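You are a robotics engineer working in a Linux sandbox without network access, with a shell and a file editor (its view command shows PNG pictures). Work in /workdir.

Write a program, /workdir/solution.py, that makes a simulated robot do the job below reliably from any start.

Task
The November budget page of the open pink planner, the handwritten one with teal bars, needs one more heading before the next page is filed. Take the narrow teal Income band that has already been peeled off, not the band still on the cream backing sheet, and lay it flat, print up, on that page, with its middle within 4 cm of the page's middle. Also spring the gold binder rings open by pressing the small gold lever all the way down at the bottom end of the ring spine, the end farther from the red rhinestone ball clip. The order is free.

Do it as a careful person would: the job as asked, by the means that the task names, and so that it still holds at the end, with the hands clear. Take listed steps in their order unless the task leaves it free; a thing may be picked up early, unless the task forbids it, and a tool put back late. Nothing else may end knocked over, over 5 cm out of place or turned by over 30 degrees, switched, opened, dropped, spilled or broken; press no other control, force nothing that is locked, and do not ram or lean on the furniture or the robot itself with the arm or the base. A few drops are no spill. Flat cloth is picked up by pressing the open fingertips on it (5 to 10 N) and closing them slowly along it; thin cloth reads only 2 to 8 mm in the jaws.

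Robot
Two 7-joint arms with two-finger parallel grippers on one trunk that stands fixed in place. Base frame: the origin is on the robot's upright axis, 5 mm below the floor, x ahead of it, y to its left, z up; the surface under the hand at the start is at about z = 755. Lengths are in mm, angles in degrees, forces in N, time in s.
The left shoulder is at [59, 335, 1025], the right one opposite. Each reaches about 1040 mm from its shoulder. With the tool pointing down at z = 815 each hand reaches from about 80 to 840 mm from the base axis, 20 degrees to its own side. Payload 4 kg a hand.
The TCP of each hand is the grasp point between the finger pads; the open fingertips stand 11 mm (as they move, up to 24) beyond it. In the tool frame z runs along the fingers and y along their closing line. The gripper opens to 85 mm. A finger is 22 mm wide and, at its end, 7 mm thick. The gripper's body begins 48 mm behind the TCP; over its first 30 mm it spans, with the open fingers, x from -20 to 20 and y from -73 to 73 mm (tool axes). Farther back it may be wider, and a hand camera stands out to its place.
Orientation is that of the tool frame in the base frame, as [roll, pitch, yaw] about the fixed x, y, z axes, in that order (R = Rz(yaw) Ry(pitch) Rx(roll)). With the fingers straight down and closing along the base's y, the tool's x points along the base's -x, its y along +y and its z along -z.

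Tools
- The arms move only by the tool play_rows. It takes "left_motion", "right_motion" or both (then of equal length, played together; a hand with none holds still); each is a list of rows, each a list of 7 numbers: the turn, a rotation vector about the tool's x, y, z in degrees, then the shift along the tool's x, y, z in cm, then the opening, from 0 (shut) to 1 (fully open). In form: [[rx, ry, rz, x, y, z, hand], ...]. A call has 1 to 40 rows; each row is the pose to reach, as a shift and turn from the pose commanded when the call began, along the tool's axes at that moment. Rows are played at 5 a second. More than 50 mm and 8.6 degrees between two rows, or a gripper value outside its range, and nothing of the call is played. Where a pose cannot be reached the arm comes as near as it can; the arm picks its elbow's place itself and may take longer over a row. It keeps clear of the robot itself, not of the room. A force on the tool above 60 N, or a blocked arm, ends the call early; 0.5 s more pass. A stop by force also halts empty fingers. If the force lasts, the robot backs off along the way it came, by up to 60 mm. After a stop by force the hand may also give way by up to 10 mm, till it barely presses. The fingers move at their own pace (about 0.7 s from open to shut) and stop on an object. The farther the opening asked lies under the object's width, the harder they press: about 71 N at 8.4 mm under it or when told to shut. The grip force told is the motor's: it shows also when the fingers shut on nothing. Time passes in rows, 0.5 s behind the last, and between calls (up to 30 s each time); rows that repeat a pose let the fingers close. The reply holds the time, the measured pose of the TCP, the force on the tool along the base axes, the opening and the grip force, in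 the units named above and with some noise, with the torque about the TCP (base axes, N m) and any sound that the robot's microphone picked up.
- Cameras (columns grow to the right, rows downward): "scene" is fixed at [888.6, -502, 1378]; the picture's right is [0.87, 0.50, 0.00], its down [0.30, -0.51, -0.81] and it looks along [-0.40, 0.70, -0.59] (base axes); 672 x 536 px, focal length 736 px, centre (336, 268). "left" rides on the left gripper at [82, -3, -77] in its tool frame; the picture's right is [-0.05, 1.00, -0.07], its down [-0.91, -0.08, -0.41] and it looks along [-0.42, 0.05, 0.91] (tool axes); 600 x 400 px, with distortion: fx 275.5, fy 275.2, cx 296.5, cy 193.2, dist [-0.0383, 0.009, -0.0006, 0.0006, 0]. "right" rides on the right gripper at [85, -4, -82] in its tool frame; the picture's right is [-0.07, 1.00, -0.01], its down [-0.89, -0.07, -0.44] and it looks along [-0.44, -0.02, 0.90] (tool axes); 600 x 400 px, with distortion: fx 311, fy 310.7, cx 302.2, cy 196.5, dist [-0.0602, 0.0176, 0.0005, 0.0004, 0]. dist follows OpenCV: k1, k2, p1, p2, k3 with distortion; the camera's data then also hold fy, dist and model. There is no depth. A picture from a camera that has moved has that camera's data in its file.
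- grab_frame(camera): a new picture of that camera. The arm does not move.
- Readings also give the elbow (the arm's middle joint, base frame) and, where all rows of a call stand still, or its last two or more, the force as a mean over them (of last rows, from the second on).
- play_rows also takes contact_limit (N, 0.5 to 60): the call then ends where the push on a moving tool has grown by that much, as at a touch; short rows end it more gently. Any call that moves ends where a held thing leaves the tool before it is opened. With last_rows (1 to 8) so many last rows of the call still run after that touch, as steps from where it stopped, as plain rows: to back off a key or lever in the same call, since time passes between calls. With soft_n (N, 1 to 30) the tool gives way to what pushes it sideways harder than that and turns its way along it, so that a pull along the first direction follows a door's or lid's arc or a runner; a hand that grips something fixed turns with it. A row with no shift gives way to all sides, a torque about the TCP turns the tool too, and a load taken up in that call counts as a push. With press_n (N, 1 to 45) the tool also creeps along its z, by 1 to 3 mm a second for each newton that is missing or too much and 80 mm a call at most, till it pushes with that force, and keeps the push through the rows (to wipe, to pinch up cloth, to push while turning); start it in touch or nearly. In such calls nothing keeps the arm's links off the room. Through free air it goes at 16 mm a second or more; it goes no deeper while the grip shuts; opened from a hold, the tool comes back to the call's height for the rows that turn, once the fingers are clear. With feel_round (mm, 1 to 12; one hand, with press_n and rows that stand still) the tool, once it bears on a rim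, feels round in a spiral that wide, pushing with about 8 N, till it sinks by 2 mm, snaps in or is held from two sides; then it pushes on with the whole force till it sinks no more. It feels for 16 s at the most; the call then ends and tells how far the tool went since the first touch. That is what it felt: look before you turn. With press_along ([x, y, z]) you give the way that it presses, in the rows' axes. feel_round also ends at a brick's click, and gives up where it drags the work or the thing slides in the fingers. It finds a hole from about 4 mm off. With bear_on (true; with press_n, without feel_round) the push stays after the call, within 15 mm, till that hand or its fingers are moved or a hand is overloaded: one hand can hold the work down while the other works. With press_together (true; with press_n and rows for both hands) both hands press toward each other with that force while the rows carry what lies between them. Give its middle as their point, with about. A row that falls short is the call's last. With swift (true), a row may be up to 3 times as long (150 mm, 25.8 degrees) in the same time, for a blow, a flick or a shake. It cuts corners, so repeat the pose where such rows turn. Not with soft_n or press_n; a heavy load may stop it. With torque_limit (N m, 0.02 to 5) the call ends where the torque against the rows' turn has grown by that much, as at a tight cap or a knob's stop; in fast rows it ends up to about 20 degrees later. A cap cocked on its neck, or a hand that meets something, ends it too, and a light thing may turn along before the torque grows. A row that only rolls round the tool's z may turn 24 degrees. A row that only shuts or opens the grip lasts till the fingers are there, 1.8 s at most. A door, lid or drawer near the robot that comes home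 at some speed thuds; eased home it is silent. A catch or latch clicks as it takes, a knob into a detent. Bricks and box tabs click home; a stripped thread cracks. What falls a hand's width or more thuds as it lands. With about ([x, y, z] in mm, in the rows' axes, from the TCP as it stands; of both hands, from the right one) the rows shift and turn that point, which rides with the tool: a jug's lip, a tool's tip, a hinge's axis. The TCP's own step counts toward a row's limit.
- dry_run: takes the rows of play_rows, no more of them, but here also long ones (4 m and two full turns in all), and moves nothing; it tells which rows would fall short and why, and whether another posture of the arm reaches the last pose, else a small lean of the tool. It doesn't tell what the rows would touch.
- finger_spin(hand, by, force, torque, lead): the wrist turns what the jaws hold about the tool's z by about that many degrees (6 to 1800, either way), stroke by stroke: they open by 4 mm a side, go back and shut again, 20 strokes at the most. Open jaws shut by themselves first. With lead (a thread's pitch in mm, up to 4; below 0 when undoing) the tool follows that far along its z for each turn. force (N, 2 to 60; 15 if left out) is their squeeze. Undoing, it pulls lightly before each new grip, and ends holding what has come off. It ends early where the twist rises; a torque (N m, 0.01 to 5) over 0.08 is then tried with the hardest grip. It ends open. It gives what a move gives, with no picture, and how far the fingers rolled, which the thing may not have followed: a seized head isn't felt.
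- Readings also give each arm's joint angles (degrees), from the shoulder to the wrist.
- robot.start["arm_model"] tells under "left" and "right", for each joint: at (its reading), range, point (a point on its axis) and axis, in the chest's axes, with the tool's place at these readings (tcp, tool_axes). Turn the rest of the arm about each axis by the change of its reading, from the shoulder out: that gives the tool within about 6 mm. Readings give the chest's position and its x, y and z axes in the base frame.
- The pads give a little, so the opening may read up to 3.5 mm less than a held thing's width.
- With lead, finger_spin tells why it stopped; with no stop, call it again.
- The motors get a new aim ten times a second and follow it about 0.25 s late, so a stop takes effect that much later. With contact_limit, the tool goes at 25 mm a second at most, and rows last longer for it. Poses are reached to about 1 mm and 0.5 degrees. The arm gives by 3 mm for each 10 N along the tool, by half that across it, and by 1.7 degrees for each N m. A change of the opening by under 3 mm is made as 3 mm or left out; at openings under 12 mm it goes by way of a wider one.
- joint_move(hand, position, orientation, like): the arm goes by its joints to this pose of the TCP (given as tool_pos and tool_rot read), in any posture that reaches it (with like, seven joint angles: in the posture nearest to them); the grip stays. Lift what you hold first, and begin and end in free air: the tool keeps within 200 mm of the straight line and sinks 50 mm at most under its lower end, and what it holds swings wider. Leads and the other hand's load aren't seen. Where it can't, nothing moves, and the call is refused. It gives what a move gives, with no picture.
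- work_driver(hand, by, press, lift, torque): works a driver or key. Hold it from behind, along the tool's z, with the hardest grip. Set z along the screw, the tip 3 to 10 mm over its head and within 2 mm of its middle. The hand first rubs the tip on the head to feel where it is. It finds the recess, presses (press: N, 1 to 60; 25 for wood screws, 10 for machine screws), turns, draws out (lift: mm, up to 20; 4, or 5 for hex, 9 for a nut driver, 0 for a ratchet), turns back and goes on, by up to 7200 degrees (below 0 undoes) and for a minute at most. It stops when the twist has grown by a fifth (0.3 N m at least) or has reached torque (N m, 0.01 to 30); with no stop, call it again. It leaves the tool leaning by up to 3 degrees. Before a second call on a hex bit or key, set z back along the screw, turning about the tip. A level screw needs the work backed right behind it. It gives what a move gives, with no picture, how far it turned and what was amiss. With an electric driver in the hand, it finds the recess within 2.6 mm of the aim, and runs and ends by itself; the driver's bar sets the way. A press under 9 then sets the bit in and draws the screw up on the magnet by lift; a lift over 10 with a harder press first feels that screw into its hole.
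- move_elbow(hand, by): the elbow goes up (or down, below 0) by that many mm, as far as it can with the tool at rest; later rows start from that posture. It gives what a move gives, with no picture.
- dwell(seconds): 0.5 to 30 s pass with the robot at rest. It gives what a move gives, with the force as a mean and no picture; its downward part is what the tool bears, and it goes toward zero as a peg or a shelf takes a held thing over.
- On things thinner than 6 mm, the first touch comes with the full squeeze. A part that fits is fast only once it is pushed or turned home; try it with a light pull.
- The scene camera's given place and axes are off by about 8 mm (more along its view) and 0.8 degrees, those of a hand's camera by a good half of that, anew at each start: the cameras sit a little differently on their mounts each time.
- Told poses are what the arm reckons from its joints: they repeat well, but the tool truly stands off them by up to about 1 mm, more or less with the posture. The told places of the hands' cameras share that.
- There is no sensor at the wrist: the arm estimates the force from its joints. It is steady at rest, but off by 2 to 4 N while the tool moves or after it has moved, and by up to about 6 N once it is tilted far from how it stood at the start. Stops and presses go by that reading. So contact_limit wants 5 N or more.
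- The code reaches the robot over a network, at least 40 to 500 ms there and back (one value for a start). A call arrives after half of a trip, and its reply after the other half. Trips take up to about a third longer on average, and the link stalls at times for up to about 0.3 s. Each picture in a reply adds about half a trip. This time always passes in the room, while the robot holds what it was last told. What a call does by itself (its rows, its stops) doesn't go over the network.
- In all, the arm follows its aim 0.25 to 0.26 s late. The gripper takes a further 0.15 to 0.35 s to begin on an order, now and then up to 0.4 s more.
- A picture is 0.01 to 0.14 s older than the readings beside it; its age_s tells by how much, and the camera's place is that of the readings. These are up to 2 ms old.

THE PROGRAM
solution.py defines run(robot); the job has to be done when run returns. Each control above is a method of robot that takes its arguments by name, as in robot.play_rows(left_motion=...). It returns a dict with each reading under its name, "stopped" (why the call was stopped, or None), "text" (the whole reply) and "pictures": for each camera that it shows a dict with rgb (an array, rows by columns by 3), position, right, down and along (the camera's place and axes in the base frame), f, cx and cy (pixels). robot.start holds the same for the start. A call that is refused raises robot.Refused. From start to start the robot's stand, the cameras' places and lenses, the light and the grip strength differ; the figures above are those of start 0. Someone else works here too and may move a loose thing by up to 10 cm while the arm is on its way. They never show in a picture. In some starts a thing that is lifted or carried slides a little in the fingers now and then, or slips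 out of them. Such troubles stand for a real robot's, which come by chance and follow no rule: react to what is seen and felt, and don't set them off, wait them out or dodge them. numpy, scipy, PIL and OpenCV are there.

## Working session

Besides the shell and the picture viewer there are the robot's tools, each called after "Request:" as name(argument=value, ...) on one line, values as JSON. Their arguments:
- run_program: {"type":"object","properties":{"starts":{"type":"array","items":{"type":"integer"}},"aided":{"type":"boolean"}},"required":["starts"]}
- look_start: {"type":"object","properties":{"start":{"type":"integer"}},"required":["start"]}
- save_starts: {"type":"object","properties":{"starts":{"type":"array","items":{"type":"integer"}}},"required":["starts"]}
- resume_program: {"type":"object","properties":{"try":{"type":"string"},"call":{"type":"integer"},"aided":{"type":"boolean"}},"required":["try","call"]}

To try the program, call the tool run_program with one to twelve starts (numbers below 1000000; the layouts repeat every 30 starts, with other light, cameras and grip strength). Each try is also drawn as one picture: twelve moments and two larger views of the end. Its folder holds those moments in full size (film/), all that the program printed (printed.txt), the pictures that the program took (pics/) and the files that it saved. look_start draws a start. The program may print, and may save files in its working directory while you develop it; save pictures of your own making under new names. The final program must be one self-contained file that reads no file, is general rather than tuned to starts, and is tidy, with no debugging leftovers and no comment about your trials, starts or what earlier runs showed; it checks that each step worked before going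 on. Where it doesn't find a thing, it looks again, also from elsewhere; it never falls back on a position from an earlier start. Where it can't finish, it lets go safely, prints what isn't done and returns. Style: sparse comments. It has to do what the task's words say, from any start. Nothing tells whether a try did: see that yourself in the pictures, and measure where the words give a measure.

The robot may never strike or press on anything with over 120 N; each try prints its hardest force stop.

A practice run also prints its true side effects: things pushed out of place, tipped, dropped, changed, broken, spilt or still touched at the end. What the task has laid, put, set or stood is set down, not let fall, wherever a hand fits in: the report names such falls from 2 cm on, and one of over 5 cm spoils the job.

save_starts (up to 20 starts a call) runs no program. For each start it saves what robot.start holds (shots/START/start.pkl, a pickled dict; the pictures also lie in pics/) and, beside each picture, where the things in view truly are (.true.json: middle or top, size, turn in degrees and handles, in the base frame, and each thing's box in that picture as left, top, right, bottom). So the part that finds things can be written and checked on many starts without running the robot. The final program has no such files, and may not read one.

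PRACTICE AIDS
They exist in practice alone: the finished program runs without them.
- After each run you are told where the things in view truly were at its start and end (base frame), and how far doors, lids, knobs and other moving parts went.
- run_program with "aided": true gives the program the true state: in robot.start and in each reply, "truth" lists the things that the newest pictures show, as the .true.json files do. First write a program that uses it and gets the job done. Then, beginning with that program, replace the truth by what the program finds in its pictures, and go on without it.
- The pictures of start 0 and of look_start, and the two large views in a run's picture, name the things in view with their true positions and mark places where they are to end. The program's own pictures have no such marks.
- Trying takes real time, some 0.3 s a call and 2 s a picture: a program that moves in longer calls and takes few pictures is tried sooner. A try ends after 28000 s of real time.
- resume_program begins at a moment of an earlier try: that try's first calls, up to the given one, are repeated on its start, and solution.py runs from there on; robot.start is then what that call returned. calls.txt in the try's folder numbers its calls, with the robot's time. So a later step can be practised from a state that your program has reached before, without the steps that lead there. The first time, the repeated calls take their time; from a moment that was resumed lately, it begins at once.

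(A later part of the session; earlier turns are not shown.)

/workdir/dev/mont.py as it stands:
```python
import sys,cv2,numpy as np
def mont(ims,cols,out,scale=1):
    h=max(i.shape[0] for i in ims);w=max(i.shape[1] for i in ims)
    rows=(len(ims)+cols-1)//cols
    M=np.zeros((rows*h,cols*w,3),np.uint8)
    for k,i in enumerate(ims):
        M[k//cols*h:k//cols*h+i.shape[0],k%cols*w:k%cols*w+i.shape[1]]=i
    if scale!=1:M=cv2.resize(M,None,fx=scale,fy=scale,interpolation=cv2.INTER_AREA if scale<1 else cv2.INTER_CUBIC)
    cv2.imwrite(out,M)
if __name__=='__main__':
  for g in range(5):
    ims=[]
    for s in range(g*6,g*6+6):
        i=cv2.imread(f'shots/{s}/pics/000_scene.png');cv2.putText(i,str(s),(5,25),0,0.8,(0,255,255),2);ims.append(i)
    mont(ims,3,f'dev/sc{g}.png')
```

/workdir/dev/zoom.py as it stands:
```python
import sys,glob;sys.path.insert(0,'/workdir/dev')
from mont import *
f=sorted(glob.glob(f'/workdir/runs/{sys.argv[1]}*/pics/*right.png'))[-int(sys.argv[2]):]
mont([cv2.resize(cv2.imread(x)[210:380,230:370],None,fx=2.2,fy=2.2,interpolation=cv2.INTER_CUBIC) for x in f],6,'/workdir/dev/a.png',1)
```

View /workdir/runs/030_start387413/film.png

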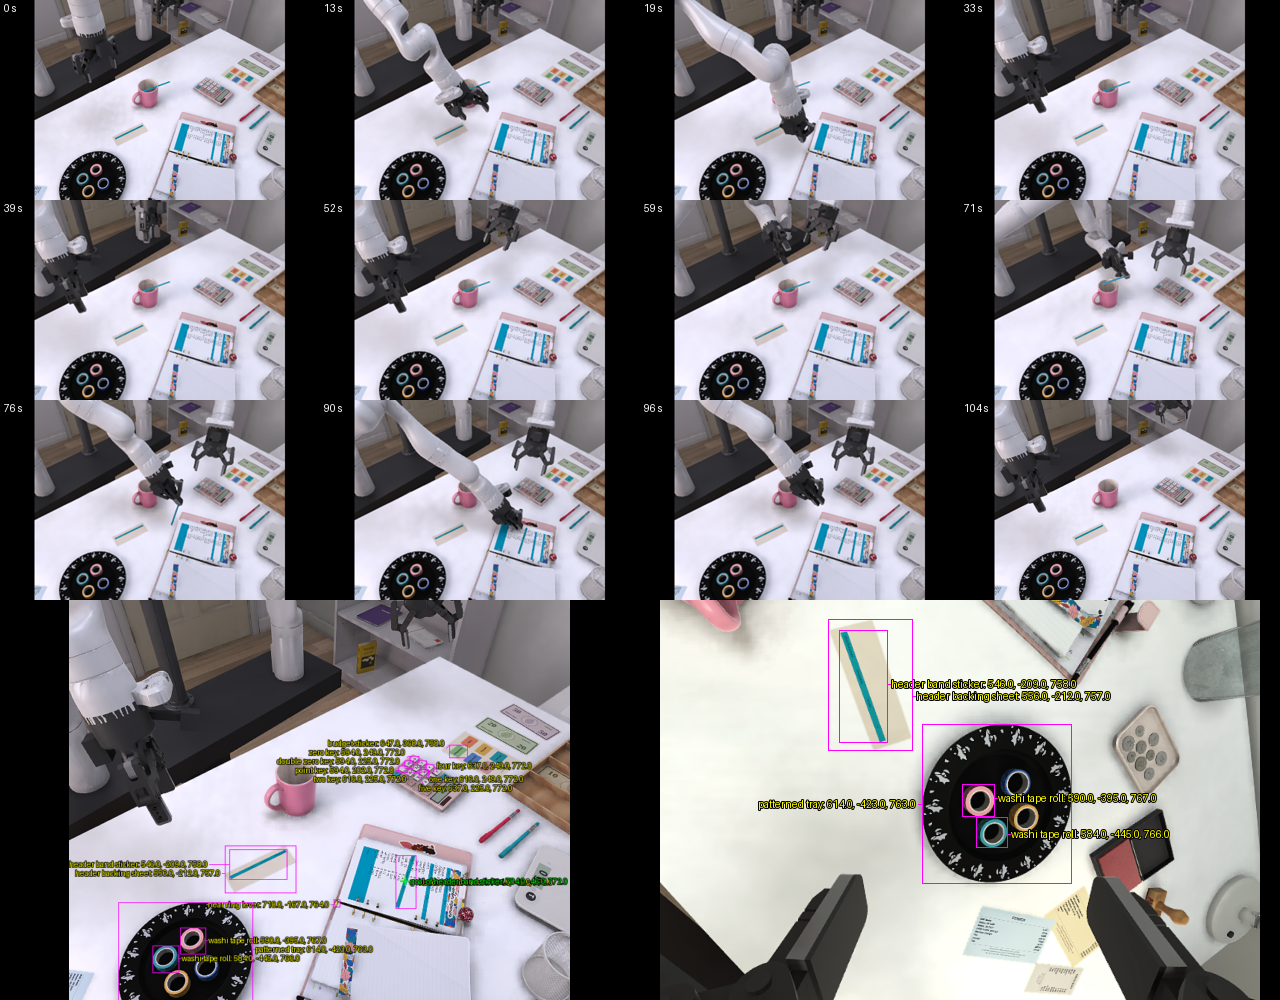

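```bash
cd /workdir && cat > dev/ends.py <<'E'
import sys,glob;sys.path.insert(0,'/workdir/dev')
from mont import *
ims=[]
for r in sorted(glob.glob(f'/workdir/runs/{sys.argv[1]}')):
    f=sorted(glob.glob(r+'/pics/*_left.png'))[-1]
    i=cv2.resize(cv2.imread(f)[70:250,160:400],None,fx=2,fy=2,interpolation=cv2.INTER_CUBIC)
    cv2.putText(i,r.split('start')[1],(5,20),0,0.7,(0,0,255),2);ims.append(i)
mont(ims,4,'/workdir/dev/a.png',1)
E
python3 dev/ends.py '030_*'; md5sum solution.py runs/030_start36394/solution.py
```

```text
cf67c617c9d4a215b0ef9ff6e5368619  solution.py
cf67c617c9d4a215b0ef9ff6e5368619  runs/030_start36394/solution.py
```

View /workdir/dev/a.png

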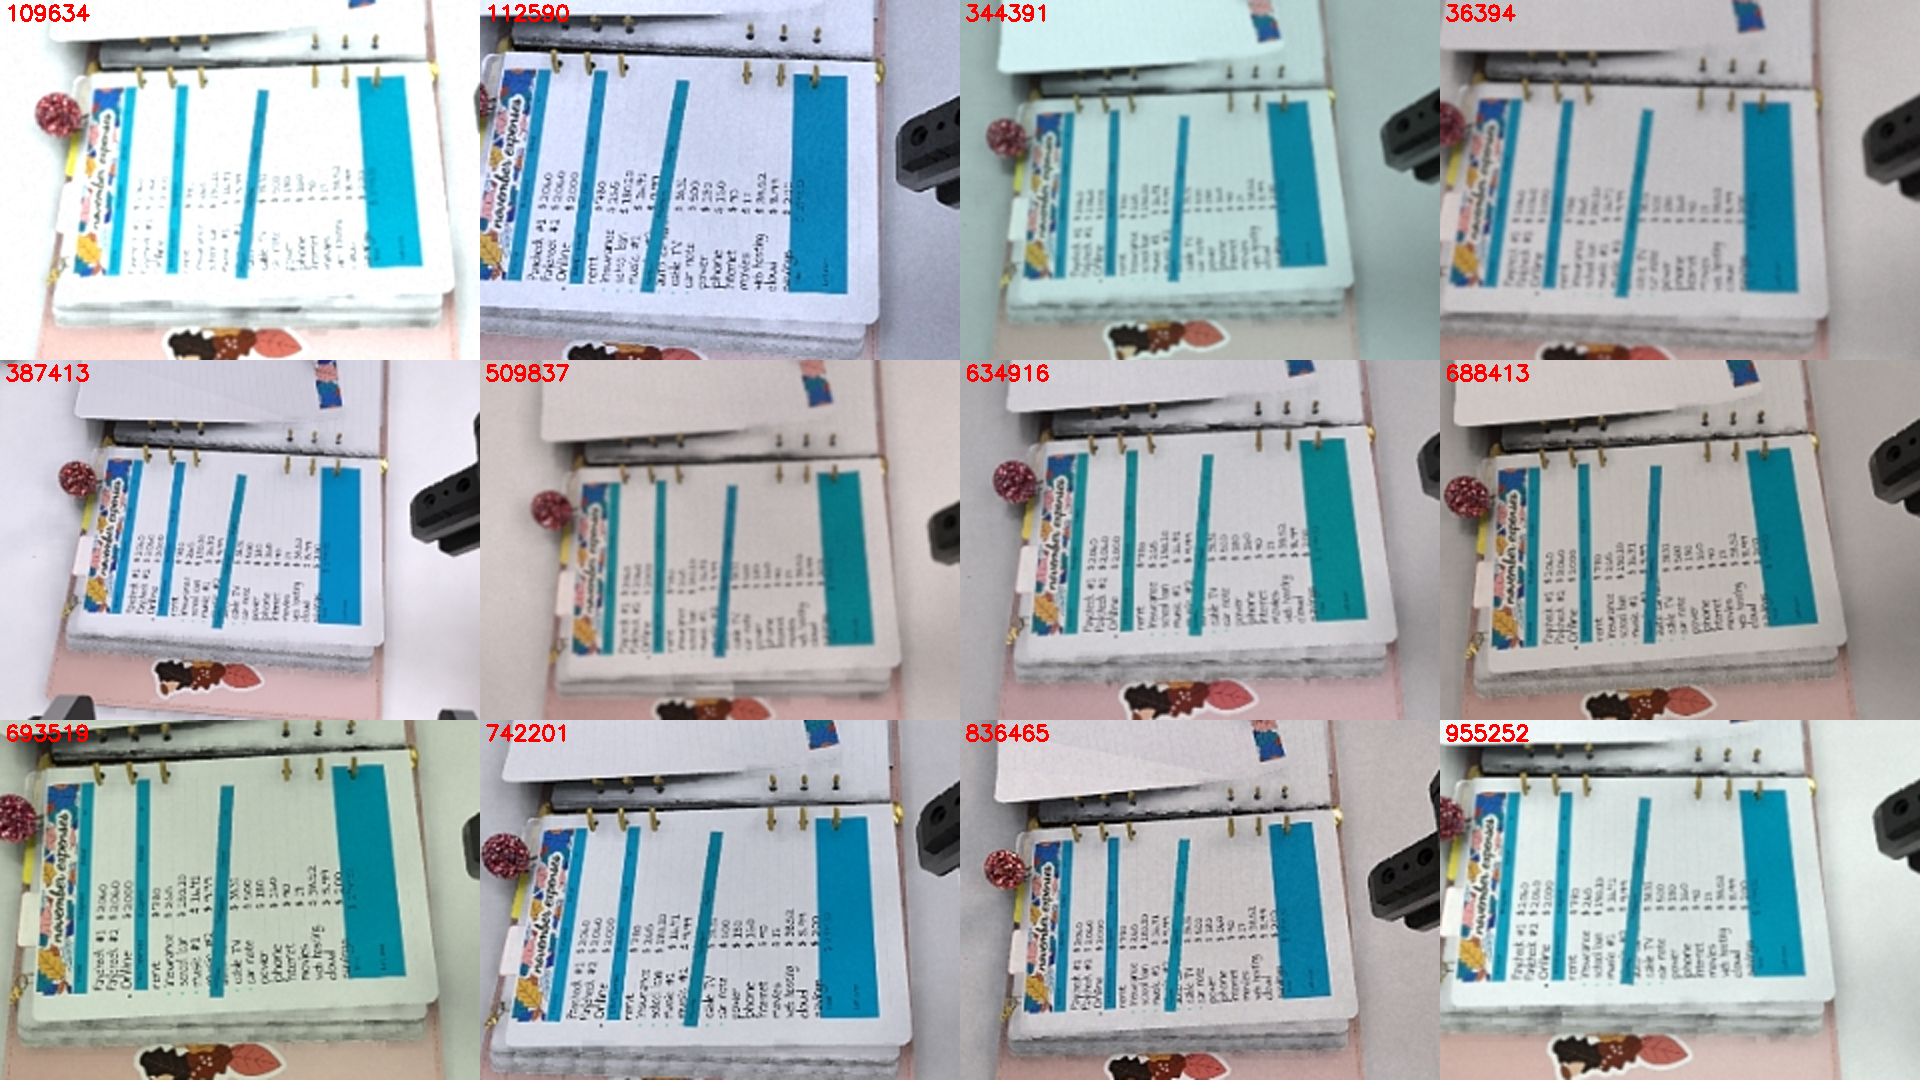

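Request:
run_program(starts=[162205,301061,532926,45528,260840,251857,875110,684989,376832], aided=false)

```text
start 162205: the program ran to its end; ended at 98 s after 63 calls; force stops 0; side effects: none; picture: runs/031_start162205/film.png
truly, at the start (base frame, mm): header band sticker middle [455.0, 33.0, 835.0], turned -95.0 degrees; november page face top [753.0, 28.0, 757.0], turned -64.0 degrees; near ring lever middle [692.0, -95.0, 752.0], turned to 0.0 degrees (shut 0.0, open 27.0); zero key middle [554.0, 269.0, 756.0], slid to -0.0 (shut 0.0, open 2.0); double zero key middle [565.0, 249.0, 756.0], slid to -0.0 (shut 0.0, open 2.0); one key middle [572.0, 280.0, 756.0], slid to -0.0 (shut 0.0, open 2.0); two key middle [584.0, 260.0, 756.0], slid to -0.0 (shut 0.0, open 2.0); point key middle [577.0, 229.0, 756.0], slid to -0.0 (shut 0.0, open 2.0); four key middle [591.0, 291.0, 756.0], slid to -0.0 (shut 0.0, open 2.0); three key middle [596.0, 240.0, 756.0], slid to -0.0 (shut 0.0, open 2.0); five key middle [603.0, 271.0, 756.0], slid to -0.0 (shut 0.0, open 2.0); equals key middle [589.0, 209.0, 756.0], slid to -0.0 (shut 0.0, open 2.0); six key middle [614.0, 251.0, 756.0], slid to -0.0 (shut 0.0, open 2.0); plus key middle [608.0, 219.0, 756.0], slid to -0.0 (shut 0.0, open 2.0); seven key middle [609.0, 302.0, 756.0], slid to -0.0 (shut 0.0, open 2.0); eight key middle [621.0, 282.0, 756.0], slid to -0.0 (shut 0.0, open 2.0)
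truly, at the end (base frame, mm): header band sticker middle [753.0, 28.0, 757.0], turned -66.0 degrees; november page face top [753.0, 28.0, 757.0], turned -64.0 degrees; near ring lever middle [691.0, -95.0, 748.0], turned to 27.0 degrees (shut 0.0, open 27.0); zero key middle [554.0, 269.0, 756.0], slid to -0.0 (shut 0.0, open 2.0); one key middle [572.0, 280.0, 756.0], slid to -0.0 (shut 0.0, open 2.0); washi tape roll middle [526.0, -369.0, 750.0], turned -40.0 degrees; four key middle [591.0, 291.0, 756.0], slid to -0.0 (shut 0.0, open 2.0); washi tape roll middle [582.0, -336.0, 751.0], turned 110.0 degrees; double zero key middle [565.0, 249.0, 756.0], slid to -0.0 (shut 0.0, open 2.0); seven key middle [609.0, 302.0, 756.0], slid to -0.0 (shut 0.0, open 2.0); two key middle [584.0, 260.0, 756.0], slid to -0.0 (shut 0.0, open 2.0); patterned tray middle [568.0, -375.0, 748.0], turned -9.0 degrees; five key middle [603.0, 271.0, 756.0], slid to -0.0 (shut 0.0, open 2.0); clear key middle [628.0, 313.0, 756.0], slid to -0.0 (shut 0.0, open 2.0); eight key middle [621.0, 282.0, 756.0], slid to -0.0 (shut 0.0, open 2.0); washi tape roll middle [559.0, -416.0, 751.0], turned 10.0 degrees
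truly, parts that move: near ring lever turns from 0 (shut) to 27 (open) degrees: 0 at the start, 0 to 27 on the way, 27 at the end; zero key slides from 0 (shut) to 2 (open) mm: -0 at the start, -0 to -0 on the way, -0 at the end; double zero key slides from 0 (shut) to 2 (open) mm: -0 at the start, -0 to -0 on the way, -0 at the end; one key slides from 0 (shut) to 2 (open) mm: -0 at the start, -0 to -0 on the way, -0 at the end; two key slides from 0 (shut) to 2 (open) mm: -0 at the start, -0 to -0 on the way, -0 at the end; point key slides from 0 (shut) to 2 (open) mm: -0 at the start, -0 to -0 on the way, -0 at the end; four key slides from 0 (shut) to 2 (open) mm: -0 at the start, -0 to -0 on the way, -0 at the end; three key slides from 0 (shut) to 2 (open) mm: -0 at the start, -0 to -0 on the way, -0 at the end
Done: opening the rings
Done: laying the band on the page
Done: clearing the hands

start 301061: the program ran to its end; ended at 103 s after 63 calls; force stops 0; side effects: none; picture: runs/031_start301061/film.png
truly, at the start (base frame, mm): header band sticker middle [466.0, 75.0, 847.0], turned -94.0 degrees; november page face top [764.0, 74.0, 774.0], turned -63.0 degrees; near ring lever middle [704.0, -50.0, 770.0], turned to 0.0 degrees (shut 0.0, open 27.0); mug middle [464.0, 48.0, 803.0], turned -94.0 degrees; washi tape roll middle [601.0, -272.0, 769.0], turned -82.0 degrees; washi tape roll middle [595.0, -323.0, 768.0], turned -32.0 degrees; header band sticker middle [543.0, -101.0, 760.0], turned -90.0 degrees; header backing sheet middle [553.0, -101.0, 759.0], turned -90.0 degrees; patterned tray middle [625.0, -301.0, 766.0], turned -51.0 degrees; washi tape roll middle [659.0, -284.0, 768.0], turned 68.0 degrees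; washi tape roll middle [645.0, -333.0, 768.0], turned 18.0 degrees; equals key middle [552.0, 332.0, 774.0], slid to -0.0 (shut 0.0, open 2.0); point key middle [545.0, 354.0, 774.0], slid to -0.0 (shut 0.0, open 2.0); plus key middle [572.0, 338.0, 774.0], slid to -0.0 (shut 0.0, open 2.0); double zero key middle [538.0, 377.0, 774.0], slid to -0.0 (shut 0.0, open 2.0); three key middle [565.0, 360.0, 774.0], slid to -0.0 (shut 0.0, open 2.0)
truly, at the end (base frame, mm): header band sticker middle [765.0, 74.0, 775.0], turned -68.0 degrees; november page face top [764.0, 74.0, 774.0], turned -63.0 degrees; near ring lever middle [703.0, -50.0, 766.0], turned to 27.0 degrees (shut 0.0, open 27.0); equals key middle [552.0, 332.0, 774.0], slid to -0.0 (shut 0.0, open 2.0); point key middle [545.0, 354.0, 774.0], slid to -0.0 (shut 0.0, open 2.0); double zero key middle [538.0, 377.0, 774.0], slid to -0.0 (shut 0.0, open 2.0); plus key middle [572.0, 338.0, 774.0], slid to -0.0 (shut 0.0, open 2.0); three key middle [565.0, 360.0, 774.0], slid to -0.0 (shut 0.0, open 2.0); two key middle [559.0, 383.0, 774.0], slid to -0.0 (shut 0.0, open 2.0); zero key middle [531.0, 399.0, 774.0], slid to -0.0 (shut 0.0, open 2.0); minus key middle [593.0, 344.0, 774.0], slid to -0.0 (shut 0.0, open 2.0); six key middle [586.0, 366.0, 774.0], slid to -0.0 (shut 0.0, open 2.0); one key middle [552.0, 405.0, 774.0], slid to -0.0 (shut 0.0, open 2.0); five key middle [579.0, 389.0, 774.0], slid to -0.0 (shut 0.0, open 2.0); washi tape roll middle [595.0, -323.0, 768.0], turned -32.0 degrees; times key middle [613.0, 350.0, 774.0], slid to -0.0 (shut 0.0, open 2.0)
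truly, parts that move: near ring lever turns from 0 (shut) to 27 (open) degrees: 0 at the start, 0 to 27 on the way, 27 at the end; equals key slides from 0 (shut) to 2 (open) mm: -0 at the start, -0 to -0 on the way, -0 at the end; point key slides from 0 (shut) to 2 (open) mm: -0 at the start, -0 to -0 on the way, -0 at the end; plus key slides from 0 (shut) to 2 (open) mm: -0 at the start, -0 to -0 on the way, -0 at the end; double zero key slides from 0 (shut) to 2 (open) mm: -0 at the start, -0 to -0 on the way, -0 at the end; three key slides from 0 (shut) to 2 (open) mm: -0 at the start, -0 to -0 on the way, -0 at the end; november budget page edge turns from -50 (shut) to 50 (open) degrees: 0 at the start, 0 to 0.1 on the way, 0 at the end; october budget page edge turns from -50 (shut) to 50 (open) degrees: -0.1 at the start, -0.1 to 0 on the way, -0.1 at the end
Done: opening the rings
Done: laying the band on the page
Done: clearing the hands

start 532926: the program ran to its end; ended at 105 s after 63 calls; force stops 0; side effects: none; picture: runs/031_start532926/film.png
truly, at the start (base frame, mm): header band sticker middle [441.0, 31.0, 852.0], turned -94.0 degrees; november page face top [739.0, 33.0, 769.0], turned -63.0 degrees; near ring lever middle [680.0, -91.0, 764.0], turned to 0.0 degrees (shut 0.0, open 27.0); washi tape roll middle [574.0, -350.0, 762.0], turned -81.0 degrees; header band sticker middle [520.0, -144.0, 754.0], turned -90.0 degrees; header backing sheet middle [530.0, -145.0, 753.0], turned -90.0 degrees; washi tape roll middle [568.0, -401.0, 762.0], turned -31.0 degrees; patterned tray middle [598.0, -378.0, 760.0], turned -50.0 degrees; washi tape roll middle [631.0, -360.0, 763.0], turned 69.0 degrees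; mug middle [439.0, 3.0, 803.0], turned -94.0 degrees; washi tape roll middle [619.0, -410.0, 762.0], turned 19.0 degrees; zero key middle [597.0, 257.0, 768.0], slid to -0.0 (shut 0.0, open 2.0); double zero key middle [615.0, 243.0, 768.0], slid to -0.0 (shut 0.0, open 2.0); one key middle [610.0, 274.0, 768.0], slid to -0.0 (shut 0.0, open 2.0); point key middle [633.0, 228.0, 768.0], slid to -0.0 (shut 0.0, open 2.0); two key middle [628.0, 259.0, 768.0], slid to -0.0 (shut 0.0, open 2.0)
truly, at the end (base frame, mm): header band sticker middle [740.0, 32.0, 769.0], turned -66.0 degrees; november page face top [739.0, 33.0, 769.0], turned -63.0 degrees; near ring lever middle [680.0, -92.0, 760.0], turned to 27.0 degrees (shut 0.0, open 27.0); washi tape roll middle [574.0, -350.0, 762.0], turned -81.0 degrees; washi tape roll middle [568.0, -401.0, 762.0], turned -31.0 degrees; zero key middle [597.0, 257.0, 768.0], slid to -0.0 (shut 0.0, open 2.0); one key middle [610.0, 274.0, 768.0], slid to -0.0 (shut 0.0, open 2.0); patterned tray middle [598.0, -378.0, 760.0], turned -50.0 degrees; four key middle [624.0, 291.0, 768.0], slid to -0.0 (shut 0.0, open 2.0); seven key middle [637.0, 307.0, 768.0], slid to -0.0 (shut 0.0, open 2.0); washi tape roll middle [631.0, -360.0, 763.0], turned 69.0 degrees; double zero key middle [615.0, 243.0, 768.0], slid to -0.0 (shut 0.0, open 2.0); two key middle [628.0, 259.0, 768.0], slid to -0.0 (shut 0.0, open 2.0); clear key middle [651.0, 324.0, 768.0], slid to -0.0 (shut 0.0, open 2.0); five key middle [642.0, 276.0, 768.0], slid to -0.0 (shut 0.0, open 2.0); washi tape roll middle [619.0, -410.0, 762.0], turned 19.0 degrees
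truly, parts that move: near ring lever turns from 0 (shut) to 27 (open) degrees: 0 at the start, 0 to 27 on the way, 27 at the end; zero key slides from 0 (shut) to 2 (open) mm: -0 at the start, -0 to -0 on the way, -0 at the end; double zero key slides from 0 (shut) to 2 (open) mm: -0 at the start, -0 to -0 on the way, -0 at the end; one key slides from 0 (shut) to 2 (open) mm: -0 at the start, -0 to -0 on the way, -0 at the end; point key slides from 0 (shut) to 2 (open) mm: -0 at the start, -0 to -0 on the way, -0 at the end; two key slides from 0 (shut) to 2 (open) mm: -0 at the start, -0 to -0 on the way, -0 at the end; november budget page turns from 0 (shut) to 180 (open) degrees: -0.4 at the start, -0.4 to -0.4 on the way, -0.4 at the end; binder rings turns from 0 (shut) to 30 (open) degrees: 0 at the start, 0 to 30 on the way, 30 at the end
Done: opening the rings
Done: laying the band on the page
Done: clearing the hands

start 45528: the program ran to its end; ended at 103 s after 63 calls; force stops 0; side effects: none; picture: runs/031_start45528/film.png
truly, at the start (base frame, mm): header band sticker middle [472.0, 87.0, 846.0], turned -90.0 degrees; november page face top [770.0, 108.0, 759.0], turned -59.0 degrees; near ring lever middle [719.0, -20.0, 755.0], turned to 0.0 degrees (shut 0.0, open 27.0); header band sticker middle [562.0, -83.0, 744.0], turned -86.0 degrees; header backing sheet middle [572.0, -83.0, 744.0], turned -86.0 degrees; equals key middle [582.0, 287.0, 759.0], slid to -0.0 (shut 0.0, open 2.0); point key middle [581.0, 311.0, 759.0], slid to -0.0 (shut 0.0, open 2.0); plus key middle [603.0, 288.0, 759.0], slid to -0.0 (shut 0.0, open 2.0); double zero key middle [581.0, 334.0, 759.0], slid to -0.0 (shut 0.0,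 open 2.0); three key middle [603.0, 311.0, 759.0], slid to -0.0 (shut 0.0, open 2.0); zero key middle [581.0, 358.0, 759.0], slid to -0.0 (shut 0.0, open 2.0); two key middle [603.0, 335.0, 759.0], slid to -0.0 (shut 0.0, open 2.0); mug middle [472.0, 59.0, 795.0], turned -90.0 degrees; minus key middle [625.0, 288.0, 759.0], slid to -0.0 (shut 0.0, open 2.0); washi tape roll middle [635.0, -249.0, 753.0], turned -70.0 degrees; six key middle [624.0, 311.0, 759.0], slid to -0.0 (shut 0.0, open 2.0)
truly, at the end (base frame, mm): header band sticker middle [771.0, 111.0, 759.0], turned -62.0 degrees; november page face top [770.0, 108.0, 759.0], turned -59.0 degrees; near ring lever middle [718.0, -20.0, 751.0], turned to 27.0 degrees (shut 0.0, open 27.0); double zero key middle [581.0, 334.0, 759.0], slid to -0.0 (shut 0.0, open 2.0); point key middle [581.0, 311.0, 759.0], slid to -0.0 (shut 0.0, open 2.0); equals key middle [582.0, 287.0, 759.0], slid to -0.0 (shut 0.0, open 2.0); three key middle [603.0, 311.0, 759.0], slid to -0.0 (shut 0.0, open 2.0); plus key middle [603.0, 288.0, 759.0], slid to -0.0 (shut 0.0, open 2.0); six key middle [624.0, 311.0, 759.0], slid to -0.0 (shut 0.0, open 2.0); minus key middle [625.0, 288.0, 759.0], slid to -0.0 (shut 0.0, open 2.0); nine key middle [646.0, 311.0, 759.0], slid to -0.0 (shut 0.0, open 2.0); times key middle [646.0, 288.0, 759.0], slid to -0.0 (shut 0.0, open 2.0); washi tape roll middle [639.0, -301.0, 753.0], turned -20.0 degrees; calculator middle [643.0, 323.0, 751.0], turned -90.0 degrees; off key middle [667.0, 335.0, 759.0], slid to -0.0 (shut 0.0, open 2.0); percent key middle [667.0, 311.0, 759.0], slid to -0.0 (shut 0.0, open 2.0)
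truly, parts that move: near ring lever turns from 0 (shut) to 27 (open) degrees: 0 at the start, 0 to 27 on the way, 27 at the end; equals key slides from 0 (shut) to 2 (open) mm: -0 at the start, -0 to -0 on the way, -0 at the end; point key slides from 0 (shut) to 2 (open) mm: -0 at the start, -0 to -0 on the way, -0 at the end; plus key slides from 0 (shut) to 2 (open) mm: -0 at the start, -0 to -0 on the way, -0 at the end; double zero key slides from 0 (shut) to 2 (open) mm: -0 at the start, -0 to -0 on the way, -0 at the end; three key slides from 0 (shut) to 2 (open) mm: -0 at the start, -0 to -0 on the way, -0 at the end; zero key slides from 0 (shut) to 2 (open) mm: -0 at the start, -0 to -0 on the way, -0 at the end; two key slides from 0 (shut) to 2 (open) mm: -0 at the start, -0 to -0 on the way, -0 at the end
Done: opening the rings
Done: laying the band on the page
Done: clearing the hands

start 260840: the program ran to its end; ended at 117 s after 63 calls; force stops 1, the hardest at 60 N; side effects: none; picture: runs/031_start260840/film.png
truly, at the start (base frame, mm): header band sticker middle [522.0, 55.0, 839.0], turned -96.0 degrees; november page face top [799.0, 82.0, 762.0], turned -57.0 degrees; near ring lever middle [753.0, -47.0, 757.0], turned to 0.0 degrees (shut 0.0, open 27.0); mug middle [504.0, 22.0, 793.0], turned -88.0 degrees; minus key middle [571.0, 356.0, 761.0], slid to -0.0 (shut 0.0, open 2.0); plus key middle [551.0, 364.0, 761.0], slid to -0.0 (shut 0.0, open 2.0); times key middle [591.0, 349.0, 761.0], slid to -0.0 (shut 0.0, open 2.0); equals key middle [531.0, 372.0, 761.0], slid to -0.0 (shut 0.0, open 2.0); divide key middle [611.0, 341.0, 761.0], slid to -0.0 (shut 0.0, open 2.0); six key middle [579.0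, 378.0, 761.0], slid to -0.0 (shut 0.0, open 2.0); three key middle [559.0, 386.0, 761.0], slid to -0.0 (shut 0.0, open 2.0); nine key middle [599.0, 371.0, 761.0], slid to -0.0 (shut 0.0, open 2.0); point key middle [539.0, 394.0, 761.0], slid to -0.0 (shut 0.0, open 2.0); percent key middle [619.0, 363.0, 761.0], slid to -0.0 (shut 0.0, open 2.0); calculator middle [601.0, 383.0, 753.0], turned -111.0 degrees; five key middle [588.0, 400.0, 761.0], slid to -0.0 (shut 0.0, open 2.0)
truly, at the end (base frame, mm): header band sticker middle [799.0, 82.0, 762.0], turned -59.0 degrees; november page face top [799.0, 82.0, 762.0], turned -57.0 degrees; near ring lever middle [753.0, -48.0, 753.0], turned to 27.0 degrees (shut 0.0, open 27.0); equals key middle [531.0, 372.0, 761.0], slid to -0.0 (shut 0.0, open 2.0); plus key middle [551.0, 364.0, 761.0], slid to -0.0 (shut 0.0, open 2.0); minus key middle [571.0, 356.0, 761.0], slid to -0.0 (shut 0.0, open 2.0); point key middle [539.0, 394.0, 761.0], slid to -0.0 (shut 0.0, open 2.0); three key middle [559.0, 386.0, 761.0], slid to -0.0 (shut 0.0, open 2.0); times key middle [591.0, 349.0, 761.0], slid to -0.0 (shut 0.0, open 2.0); six key middle [579.0, 378.0, 761.0], slid to -0.0 (shut 0.0, open 2.0); nine key middle [599.0, 371.0, 761.0], slid to -0.0 (shut 0.0, open 2.0); double zero key middle [547.0, 416.0, 761.0], slid to -0.0 (shut 0.0, open 2.0); divide key middle [611.0, 341.0, 761.0], slid to -0.0 (shut 0.0, open 2.0); two key middle [568.0, 408.0, 761.0], slid to -0.0 (shut 0.0, open 2.0); five key middle [588.0, 400.0, 761.0], slid to -0.0 (shut 0.0, open 2.0); percent key middle [619.0, 363.0, 761.0], slid to -0.0 (shut 0.0, open 2.0)
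truly, parts that move: near ring lever turns from 0 (shut) to 27 (open) degrees: 0 at the start, 0 to 27 on the way, 27 at the end; minus key slides from 0 (shut) to 2 (open) mm: -0 at the start, -0 to -0 on the way, -0 at the end; plus key slides from 0 (shut) to 2 (open) mm: -0 at the start, -0 to -0 on the way, -0 at the end; times key slides from 0 (shut) to 2 (open) mm: -0 at the start, -0 to -0 on the way, -0 at the end; equals key slides from 0 (shut) to 2 (open) mm: -0 at the start, -0 to -0 on the way, -0 at the end; divide key slides from 0 (shut) to 2 (open) mm: -0 at the start, -0 to -0 on the way, -0 at the end; six key slides from 0 (shut) to 2 (open) mm: -0 at the start, -0 to -0 on the way, -0 at the end; three key slides from 0 (shut) to 2 (open) mm: -0 at the start, -0 to -0 on the way, -0 at the end
Done: opening the rings
Done: laying the band on the page
Done: clearing the hands

start 251857: the program ran to its end; ended at 99 s after 63 calls; force stops 0; side effects: none; picture: runs/031_start251857/film.png
truly, at the start (base frame, mm): header band sticker middle [513.0, 48.0, 843.0], turned -96.0 degrees; november page face top [811.0, 36.0, 766.0], turned -65.0 degrees; near ring lever middle [747.0, -86.0, 762.0], turned to 0.0 degrees (shut 0.0, open 27.0); equals key middle [643.0, 261.0, 766.0], slid to -0.0 (shut 0.0, open 2.0); mug middle [510.0, 21.0, 797.0], turned -96.0 degrees; point key middle [640.0, 285.0, 766.0], slid to -0.0 (shut 0.0, open 2.0); double zero key middle [638.0, 308.0, 766.0], slid to -0.0 (shut 0.0, open 2.0); plus key middle [664.0, 264.0, 766.0], slid to -0.0 (shut 0.0, open 2.0); three key middle [662.0, 287.0, 766.0], slid to -0.0 (shut 0.0, open 2.0); zero key middle [635.0, 331.0, 766.0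], slid to -0.0 (shut 0.0, open 2.0); two key middle [659.0, 311.0, 766.0], slid to -0.0 (shut 0.0, open 2.0); minus key middle [686.0, 266.0, 766.0], slid to -0.0 (shut 0.0, open 2.0); one key middle [656.0, 334.0, 766.0], slid to -0.0 (shut 0.0, open 2.0); six key middle [683.0, 290.0, 766.0], slid to -0.0 (shut 0.0, open 2.0); five key middle [680.0, 313.0, 766.0], slid to -0.0 (shut 0.0, open 2.0); times key middle [707.0, 269.0, 766.0], slid to -0.0 (shut 0.0, open 2.0)
truly, at the end (base frame, mm): header band sticker middle [812.0, 37.0, 766.0], turned -68.0 degrees; november page face top [811.0, 36.0, 766.0], turned -65.0 degrees; near ring lever middle [746.0, -86.0, 758.0], turned to 27.0 degrees (shut 0.0, open 27.0); washi tape roll middle [595.0, -326.0, 760.0], turned -68.0 degrees; washi tape roll middle [601.0, -379.0, 760.0], turned -18.0 degrees; zero key middle [635.0, 331.0, 766.0], slid to -0.0 (shut 0.0, open 2.0); double zero key middle [638.0, 308.0, 766.0], slid to -0.0 (shut 0.0, open 2.0); patterned tray middle [626.0, -349.0, 757.0], turned -37.0 degrees; point key middle [640.0, 285.0, 766.0], slid to -0.0 (shut 0.0, open 2.0); one key middle [656.0, 334.0, 766.0], slid to -0.0 (shut 0.0, open 2.0); two key middle [659.0, 311.0, 766.0], slid to -0.0 (shut 0.0, open 2.0); equals key middle [643.0, 261.0, 766.0], slid to -0.0 (shut 0.0, open 2.0); washi tape roll middle [655.0, -324.0, 759.0], turned 82.0 degrees; three key middle [662.0, 287.0, 766.0], slid to -0.0 (shut 0.0, open 2.0); washi tape roll middle [654.0, -377.0, 760.0], turned 32.0 degrees; four key middle [678.0, 336.0, 766.0], slid to -0.0 (shut 0.0, open 2.0)
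truly, parts that move: near ring lever turns from 0 (shut) to 27 (open) degrees: 0 at the start, 0 to 27 on the way, 27 at the end; equals key slides from 0 (shut) to 2 (open) mm: -0 at the start, -0 to -0 on the way, -0 at the end; point key slides from 0 (shut) to 2 (open) mm: -0 at the start, -0 to -0 on the way, -0 at the end; double zero key slides from 0 (shut) to 2 (open) mm: -0 at the start, -0 to -0 on the way, -0 at the end; plus key slides from 0 (shut) to 2 (open) mm: -0 at the start, -0 to -0 on the way, -0 at the end; three key slides from 0 (shut) to 2 (open) mm: -0 at the start, -0 to -0 on the way, -0 at the end; zero key slides from 0 (shut) to 2 (open) mm: -0 at the start, -0 to -0 on the way, -0 at the end; two key slides from 0 (shut) to 2 (open) mm: -0 at the start, -0 to -0 on the way, -0 at the end
Done: opening the rings
Done: laying the band on the page
Done: clearing the hands

start 875110: the program ran to its end; ended at 103 s after 63 calls; force stops 0; side effects: none; picture: runs/031_start875110/film.png
truly, at the start (base frame, mm): header band sticker middle [455.0, 11.0, 841.0], turned -91.0 degrees; november page face top [753.0, 26.0, 763.0], turned -60.0 degrees; near ring lever middle [700.0, -100.0, 759.0], turned to 0.0 degrees (shut 0.0, open 27.0); equals key middle [504.0, 267.0, 763.0], slid to -0.0 (shut 0.0, open 2.0); plus key middle [524.0, 258.0, 763.0], slid to -0.0 (shut 0.0, open 2.0); minus key middle [543.0, 249.0, 763.0], slid to -0.0 (shut 0.0, open 2.0); point key middle [514.0, 289.0, 763.0], slid to -0.0 (shut 0.0, open 2.0); three key middle [534.0, 280.0, 763.0], slid to -0.0 (shut 0.0, open 2.0); times key middle [563.0, 240.0, 763.0], slid to -0.0 (shut 0.0, open 2.0); six key middle [553.0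, 271.0, 763.0], slid to -0.0 (shut 0.0, open 2.0); nine key middle [573.0, 262.0, 763.0], slid to -0.0 (shut 0.0, open 2.0); divide key middle [582.0, 231.0, 763.0], slid to -0.0 (shut 0.0, open 2.0); double zero key middle [524.0, 310.0, 763.0], slid to -0.0 (shut 0.0, open 2.0); two key middle [544.0, 301.0, 763.0], slid to -0.0 (shut 0.0, open 2.0); header band sticker middle [542.0, -160.0, 748.0], turned -87.0 degrees; five key middle [563.0, 292.0, 763.0], slid to -0.0 (shut 0.0, open 2.0)
truly, at the end (base frame, mm): header band sticker middle [755.0, 28.0, 763.0], turned -62.0 degrees; november page face top [753.0, 26.0, 763.0], turned -60.0 degrees; near ring lever middle [699.0, -101.0, 755.0], turned to 27.0 degrees (shut 0.0, open 27.0); zero key middle [534.0, 331.0, 763.0], slid to -0.0 (shut 0.0, open 2.0); double zero key middle [524.0, 310.0, 763.0], slid to -0.0 (shut 0.0, open 2.0); one key middle [553.0, 322.0, 763.0], slid to -0.0 (shut 0.0, open 2.0); two key middle [544.0, 301.0, 763.0], slid to -0.0 (shut 0.0, open 2.0); point key middle [514.0, 289.0, 763.0], slid to -0.0 (shut 0.0, open 2.0); three key middle [534.0, 280.0, 763.0], slid to -0.0 (shut 0.0, open 2.0); four key middle [573.0, 313.0, 763.0], slid to -0.0 (shut 0.0, open 2.0); five key middle [563.0, 292.0, 763.0], slid to -0.0 (shut 0.0, open 2.0); equals key middle [504.0, 267.0, 763.0], slid to -0.0 (shut 0.0, open 2.0); six key middle [553.0, 271.0, 763.0], slid to -0.0 (shut 0.0, open 2.0); plus key middle [524.0, 258.0, 763.0], slid to -0.0 (shut 0.0, open 2.0); seven key middle [592.0, 304.0, 763.0], slid to -0.0 (shut 0.0, open 2.0); eight key middle [583.0, 283.0, 763.0], slid to -0.0 (shut 0.0, open 2.0)
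truly, parts that move: near ring lever turns from 0 (shut) to 27 (open) degrees: 0 at the start, 0 to 27 on the way, 27 at the end; equals key slides from 0 (shut) to 2 (open) mm: -0 at the start, -0 to -0 on the way, -0 at the end; plus key slides from 0 (shut) to 2 (open) mm: -0 at the start, -0 to -0 on the way, -0 at the end; minus key slides from 0 (shut) to 2 (open) mm: -0 at the start, -0 to -0 on the way, -0 at the end; point key slides from 0 (shut) to 2 (open) mm: -0 at the start, -0 to -0 on the way, -0 at the end; three key slides from 0 (shut) to 2 (open) mm: -0 at the start, -0 to -0 on the way, -0 at the end; times key slides from 0 (shut) to 2 (open) mm: -0 at the start, -0 to -0 on the way, -0 at the end; six key slides from 0 (shut) to 2 (open) mm: -0 at the start, -0 to -0 on the way, -0 at the end
Done: opening the rings
Done: laying the band on the page
Done: clearing the hands

start 684989: the program ran to its end; ended at 118 s after 63 calls; force stops 0; side effects: none; picture: runs/031_start684989/film.png
truly, at the start (base frame, mm): header band sticker middle [499.0, 57.0, 851.0], turned -96.0 degrees; november page face top [791.0, 61.0, 766.0], turned -63.0 degrees; near ring lever middle [731.0, -63.0, 762.0], turned to 0.0 degrees (shut 0.0, open 27.0); header band sticker middle [571.0, -121.0, 752.0], turned -92.0 degrees; header backing sheet middle [581.0, -122.0, 751.0], turned -92.0 degrees; mug middle [490.0, 35.0, 801.0], turned -94.0 degrees; equals key middle [590.0, 295.0, 766.0], slid to -0.0 (shut 0.0, open 2.0); plus key middle [611.0, 292.0, 766.0], slid to -0.0 (shut 0.0, open 2.0); washi tape roll middle [631.0, -285.0, 760.0], turned -121.0 degrees; washi tape roll middle [593.0, -322.0, 760.0], turned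 -71.0 degrees; point key middle [593.0, 319.0, 766.0], slid to -0.0 (shut 0.0, open 2.0); minus key middle [632.0, 289.0, 766.0], slid to -0.0 (shut 0.0, open 2.0); three key middle [615.0, 315.0, 766.0], slid to -0.0 (shut 0.0, open 2.0); double zero key middle [597.0, 342.0, 766.0], slid to -0.0 (shut 0.0, open 2.0); six key middle [636.0, 312.0, 766.0], slid to -0.0 (shut 0.0, open 2.0); times key middle [654.0, 286.0, 766.0], slid to -0.0 (shut 0.0, open 2.0)
truly, at the end (base frame, mm): header band sticker middle [793.0, 61.0, 767.0], turned -66.0 degrees; november page face top [791.0, 61.0, 766.0], turned -63.0 degrees; near ring lever middle [730.0, -63.0, 758.0], turned to 27.0 degrees (shut 0.0, open 27.0); point key middle [593.0, 319.0, 766.0], slid to -0.0 (shut 0.0, open 2.0); equals key middle [590.0, 295.0, 766.0], slid to -0.0 (shut 0.0, open 2.0); double zero key middle [597.0, 342.0, 766.0], slid to -0.0 (shut 0.0, open 2.0); washi tape roll middle [593.0, -322.0, 760.0], turned -71.0 degrees; zero key middle [600.0, 365.0, 766.0], slid to -0.0 (shut 0.0, open 2.0); three key middle [615.0, 315.0, 766.0], slid to -0.0 (shut 0.0, open 2.0); plus key middle [611.0, 292.0, 766.0], slid to -0.0 (shut 0.0, open 2.0); two key middle [618.0, 339.0, 766.0], slid to -0.0 (shut 0.0, open 2.0); one key middle [622.0, 362.0, 766.0], slid to -0.0 (shut 0.0, open 2.0); six key middle [636.0, 312.0, 766.0], slid to -0.0 (shut 0.0, open 2.0); minus key middle [632.0, 289.0, 766.0], slid to -0.0 (shut 0.0, open 2.0); five key middle [639.0, 336.0, 766.0], slid to -0.0 (shut 0.0, open 2.0); washi tape roll middle [627.0, -362.0, 760.0], turned -21.0 degrees
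truly, parts that move: near ring lever turns from 0 (shut) to 27 (open) degrees: 0 at the start, 0 to 27 on the way, 27 at the end; equals key slides from 0 (shut) to 2 (open) mm: -0 at the start, -0 to -0 on the way, -0 at the end; plus key slides from 0 (shut) to 2 (open) mm: -0 at the start, -0 to -0 on the way, -0 at the end; point key slides from 0 (shut) to 2 (open) mm: -0 at the start, -0 to -0 on the way, -0 at the end; minus key slides from 0 (shut) to 2 (open) mm: -0 at the start, -0 to -0 on the way, -0 at the end; three key slides from 0 (shut) to 2 (open) mm: -0 at the start, -0 to -0 on the way, -0 at the end; double zero key slides from 0 (shut) to 2 (open) mm: -0 at the start, -0 to -0 on the way, -0 at the end; six key slides from 0 (shut) to 2 (open) mm: -0 at the start, -0 to -0 on the way, -0 at the end
Done: opening the rings
Done: laying the band on the page
Done: clearing the hands

start 376832: the program ran to its end; ended at 103 s after 63 calls; force stops 0; side effects: none; picture: runs/031_start376832/film.png
truly, at the start (base frame, mm): header band sticker middle [388.0, 19.0, 854.0], turned -74.0 degrees; november page face top [712.0, 47.0, 767.0], turned -60.0 degrees; near ring lever middle [659.0, -80.0, 762.0], turned to 0.0 degrees (shut 0.0, open 27.0); equals key middle [554.0, 270.0, 766.0], slid to -0.0 (shut 0.0, open 2.0); plus key middle [575.0, 268.0, 766.0], slid to -0.0 (shut 0.0, open 2.0); point key middle [557.0, 294.0, 766.0], slid to -0.0 (shut 0.0, open 2.0); three key middle [578.0, 291.0, 766.0], slid to -0.0 (shut 0.0, open 2.0); minus key middle [596.0, 265.0, 766.0], slid to -0.0 (shut 0.0, open 2.0); double zero key middle [560.0, 317.0, 766.0], slid to -0.0 (shut 0.0, open 2.0); six key middle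 [599.0, 288.0, 766.0], slid to -0.0 (shut 0.0, open 2.0); two key middle [581.0, 314.0, 766.0], slid to -0.0 (shut 0.0, open 2.0); times key middle [618.0, 262.0, 766.0], slid to -0.0 (shut 0.0, open 2.0); zero key middle [562.0, 340.0, 766.0], slid to -0.0 (shut 0.0, open 2.0); five key middle [602.0, 312.0, 766.0], slid to -0.0 (shut 0.0, open 2.0); nine key middle [621.0, 286.0, 766.0], slid to -0.0 (shut 0.0, open 2.0); one key middle [584.0, 338.0, 766.0], slid to -0.0 (shut 0.0, open 2.0)
truly, at the end (base frame, mm): header band sticker middle [713.0, 50.0, 767.0], turned -63.0 degrees; november page face top [712.0, 47.0, 767.0], turned -60.0 degrees; near ring lever middle [658.0, -80.0, 758.0], turned to 27.0 degrees (shut 0.0, open 27.0); double zero key middle [560.0, 317.0, 766.0], slid to -0.0 (shut 0.0, open 2.0); zero key middle [562.0, 340.0, 766.0], slid to -0.0 (shut 0.0, open 2.0); point key middle [557.0, 294.0, 766.0], slid to -0.0 (shut 0.0, open 2.0); two key middle [581.0, 314.0, 766.0], slid to -0.0 (shut 0.0, open 2.0); one key middle [584.0, 338.0, 766.0], slid to -0.0 (shut 0.0, open 2.0); washi tape roll middle [554.0, -340.0, 760.0], turned -62.0 degrees; equals key middle [554.0, 270.0, 766.0], slid to -0.0 (shut 0.0, open 2.0); three key middle [578.0, 291.0, 766.0], slid to -0.0 (shut 0.0, open 2.0); plus key middle [575.0, 268.0, 766.0], slid to -0.0 (shut 0.0, open 2.0); five key middle [602.0, 312.0, 766.0], slid to -0.0 (shut 0.0, open 2.0); four key middle [605.0, 335.0, 766.0], slid to -0.0 (shut 0.0, open 2.0); six key middle [599.0, 288.0, 766.0], slid to -0.0 (shut 0.0, open 2.0); washi tape roll middle [567.0, -396.0, 760.0], turned -12.0 degrees
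truly, parts that move: near ring lever turns from 0 (shut) to 27 (open) degrees: 0 at the start, 0 to 27 on the way, 27 at the end; equals key slides from 0 (shut) to 2 (open) mm: -0 at the start, -0 to -0 on the way, -0 at the end; plus key slides from 0 (shut) to 2 (open) mm: -0 at the start, -0 to -0 on the way, -0 at the end; point key slides from 0 (shut) to 2 (open) mm: -0 at the start, -0 to -0 on the way, -0 at the end; three key slides from 0 (shut) to 2 (open) mm: -0 at the start, -0 to -0 on the way, -0 at the end; minus key slides from 0 (shut) to 2 (open) mm: -0 at the start, -0 to -0 on the way, -0 at the end; double zero key slides from 0 (shut) to 2 (open) mm: -0 at the start, -0 to -0 on the way, -0 at the end; six key slides from 0 (shut) to 2 (open) mm: -0 at the start, -0 to -0 on the way, -0 at the end
Done: opening the rings
Done: laying the band on the page
Done: clearing the hands
```

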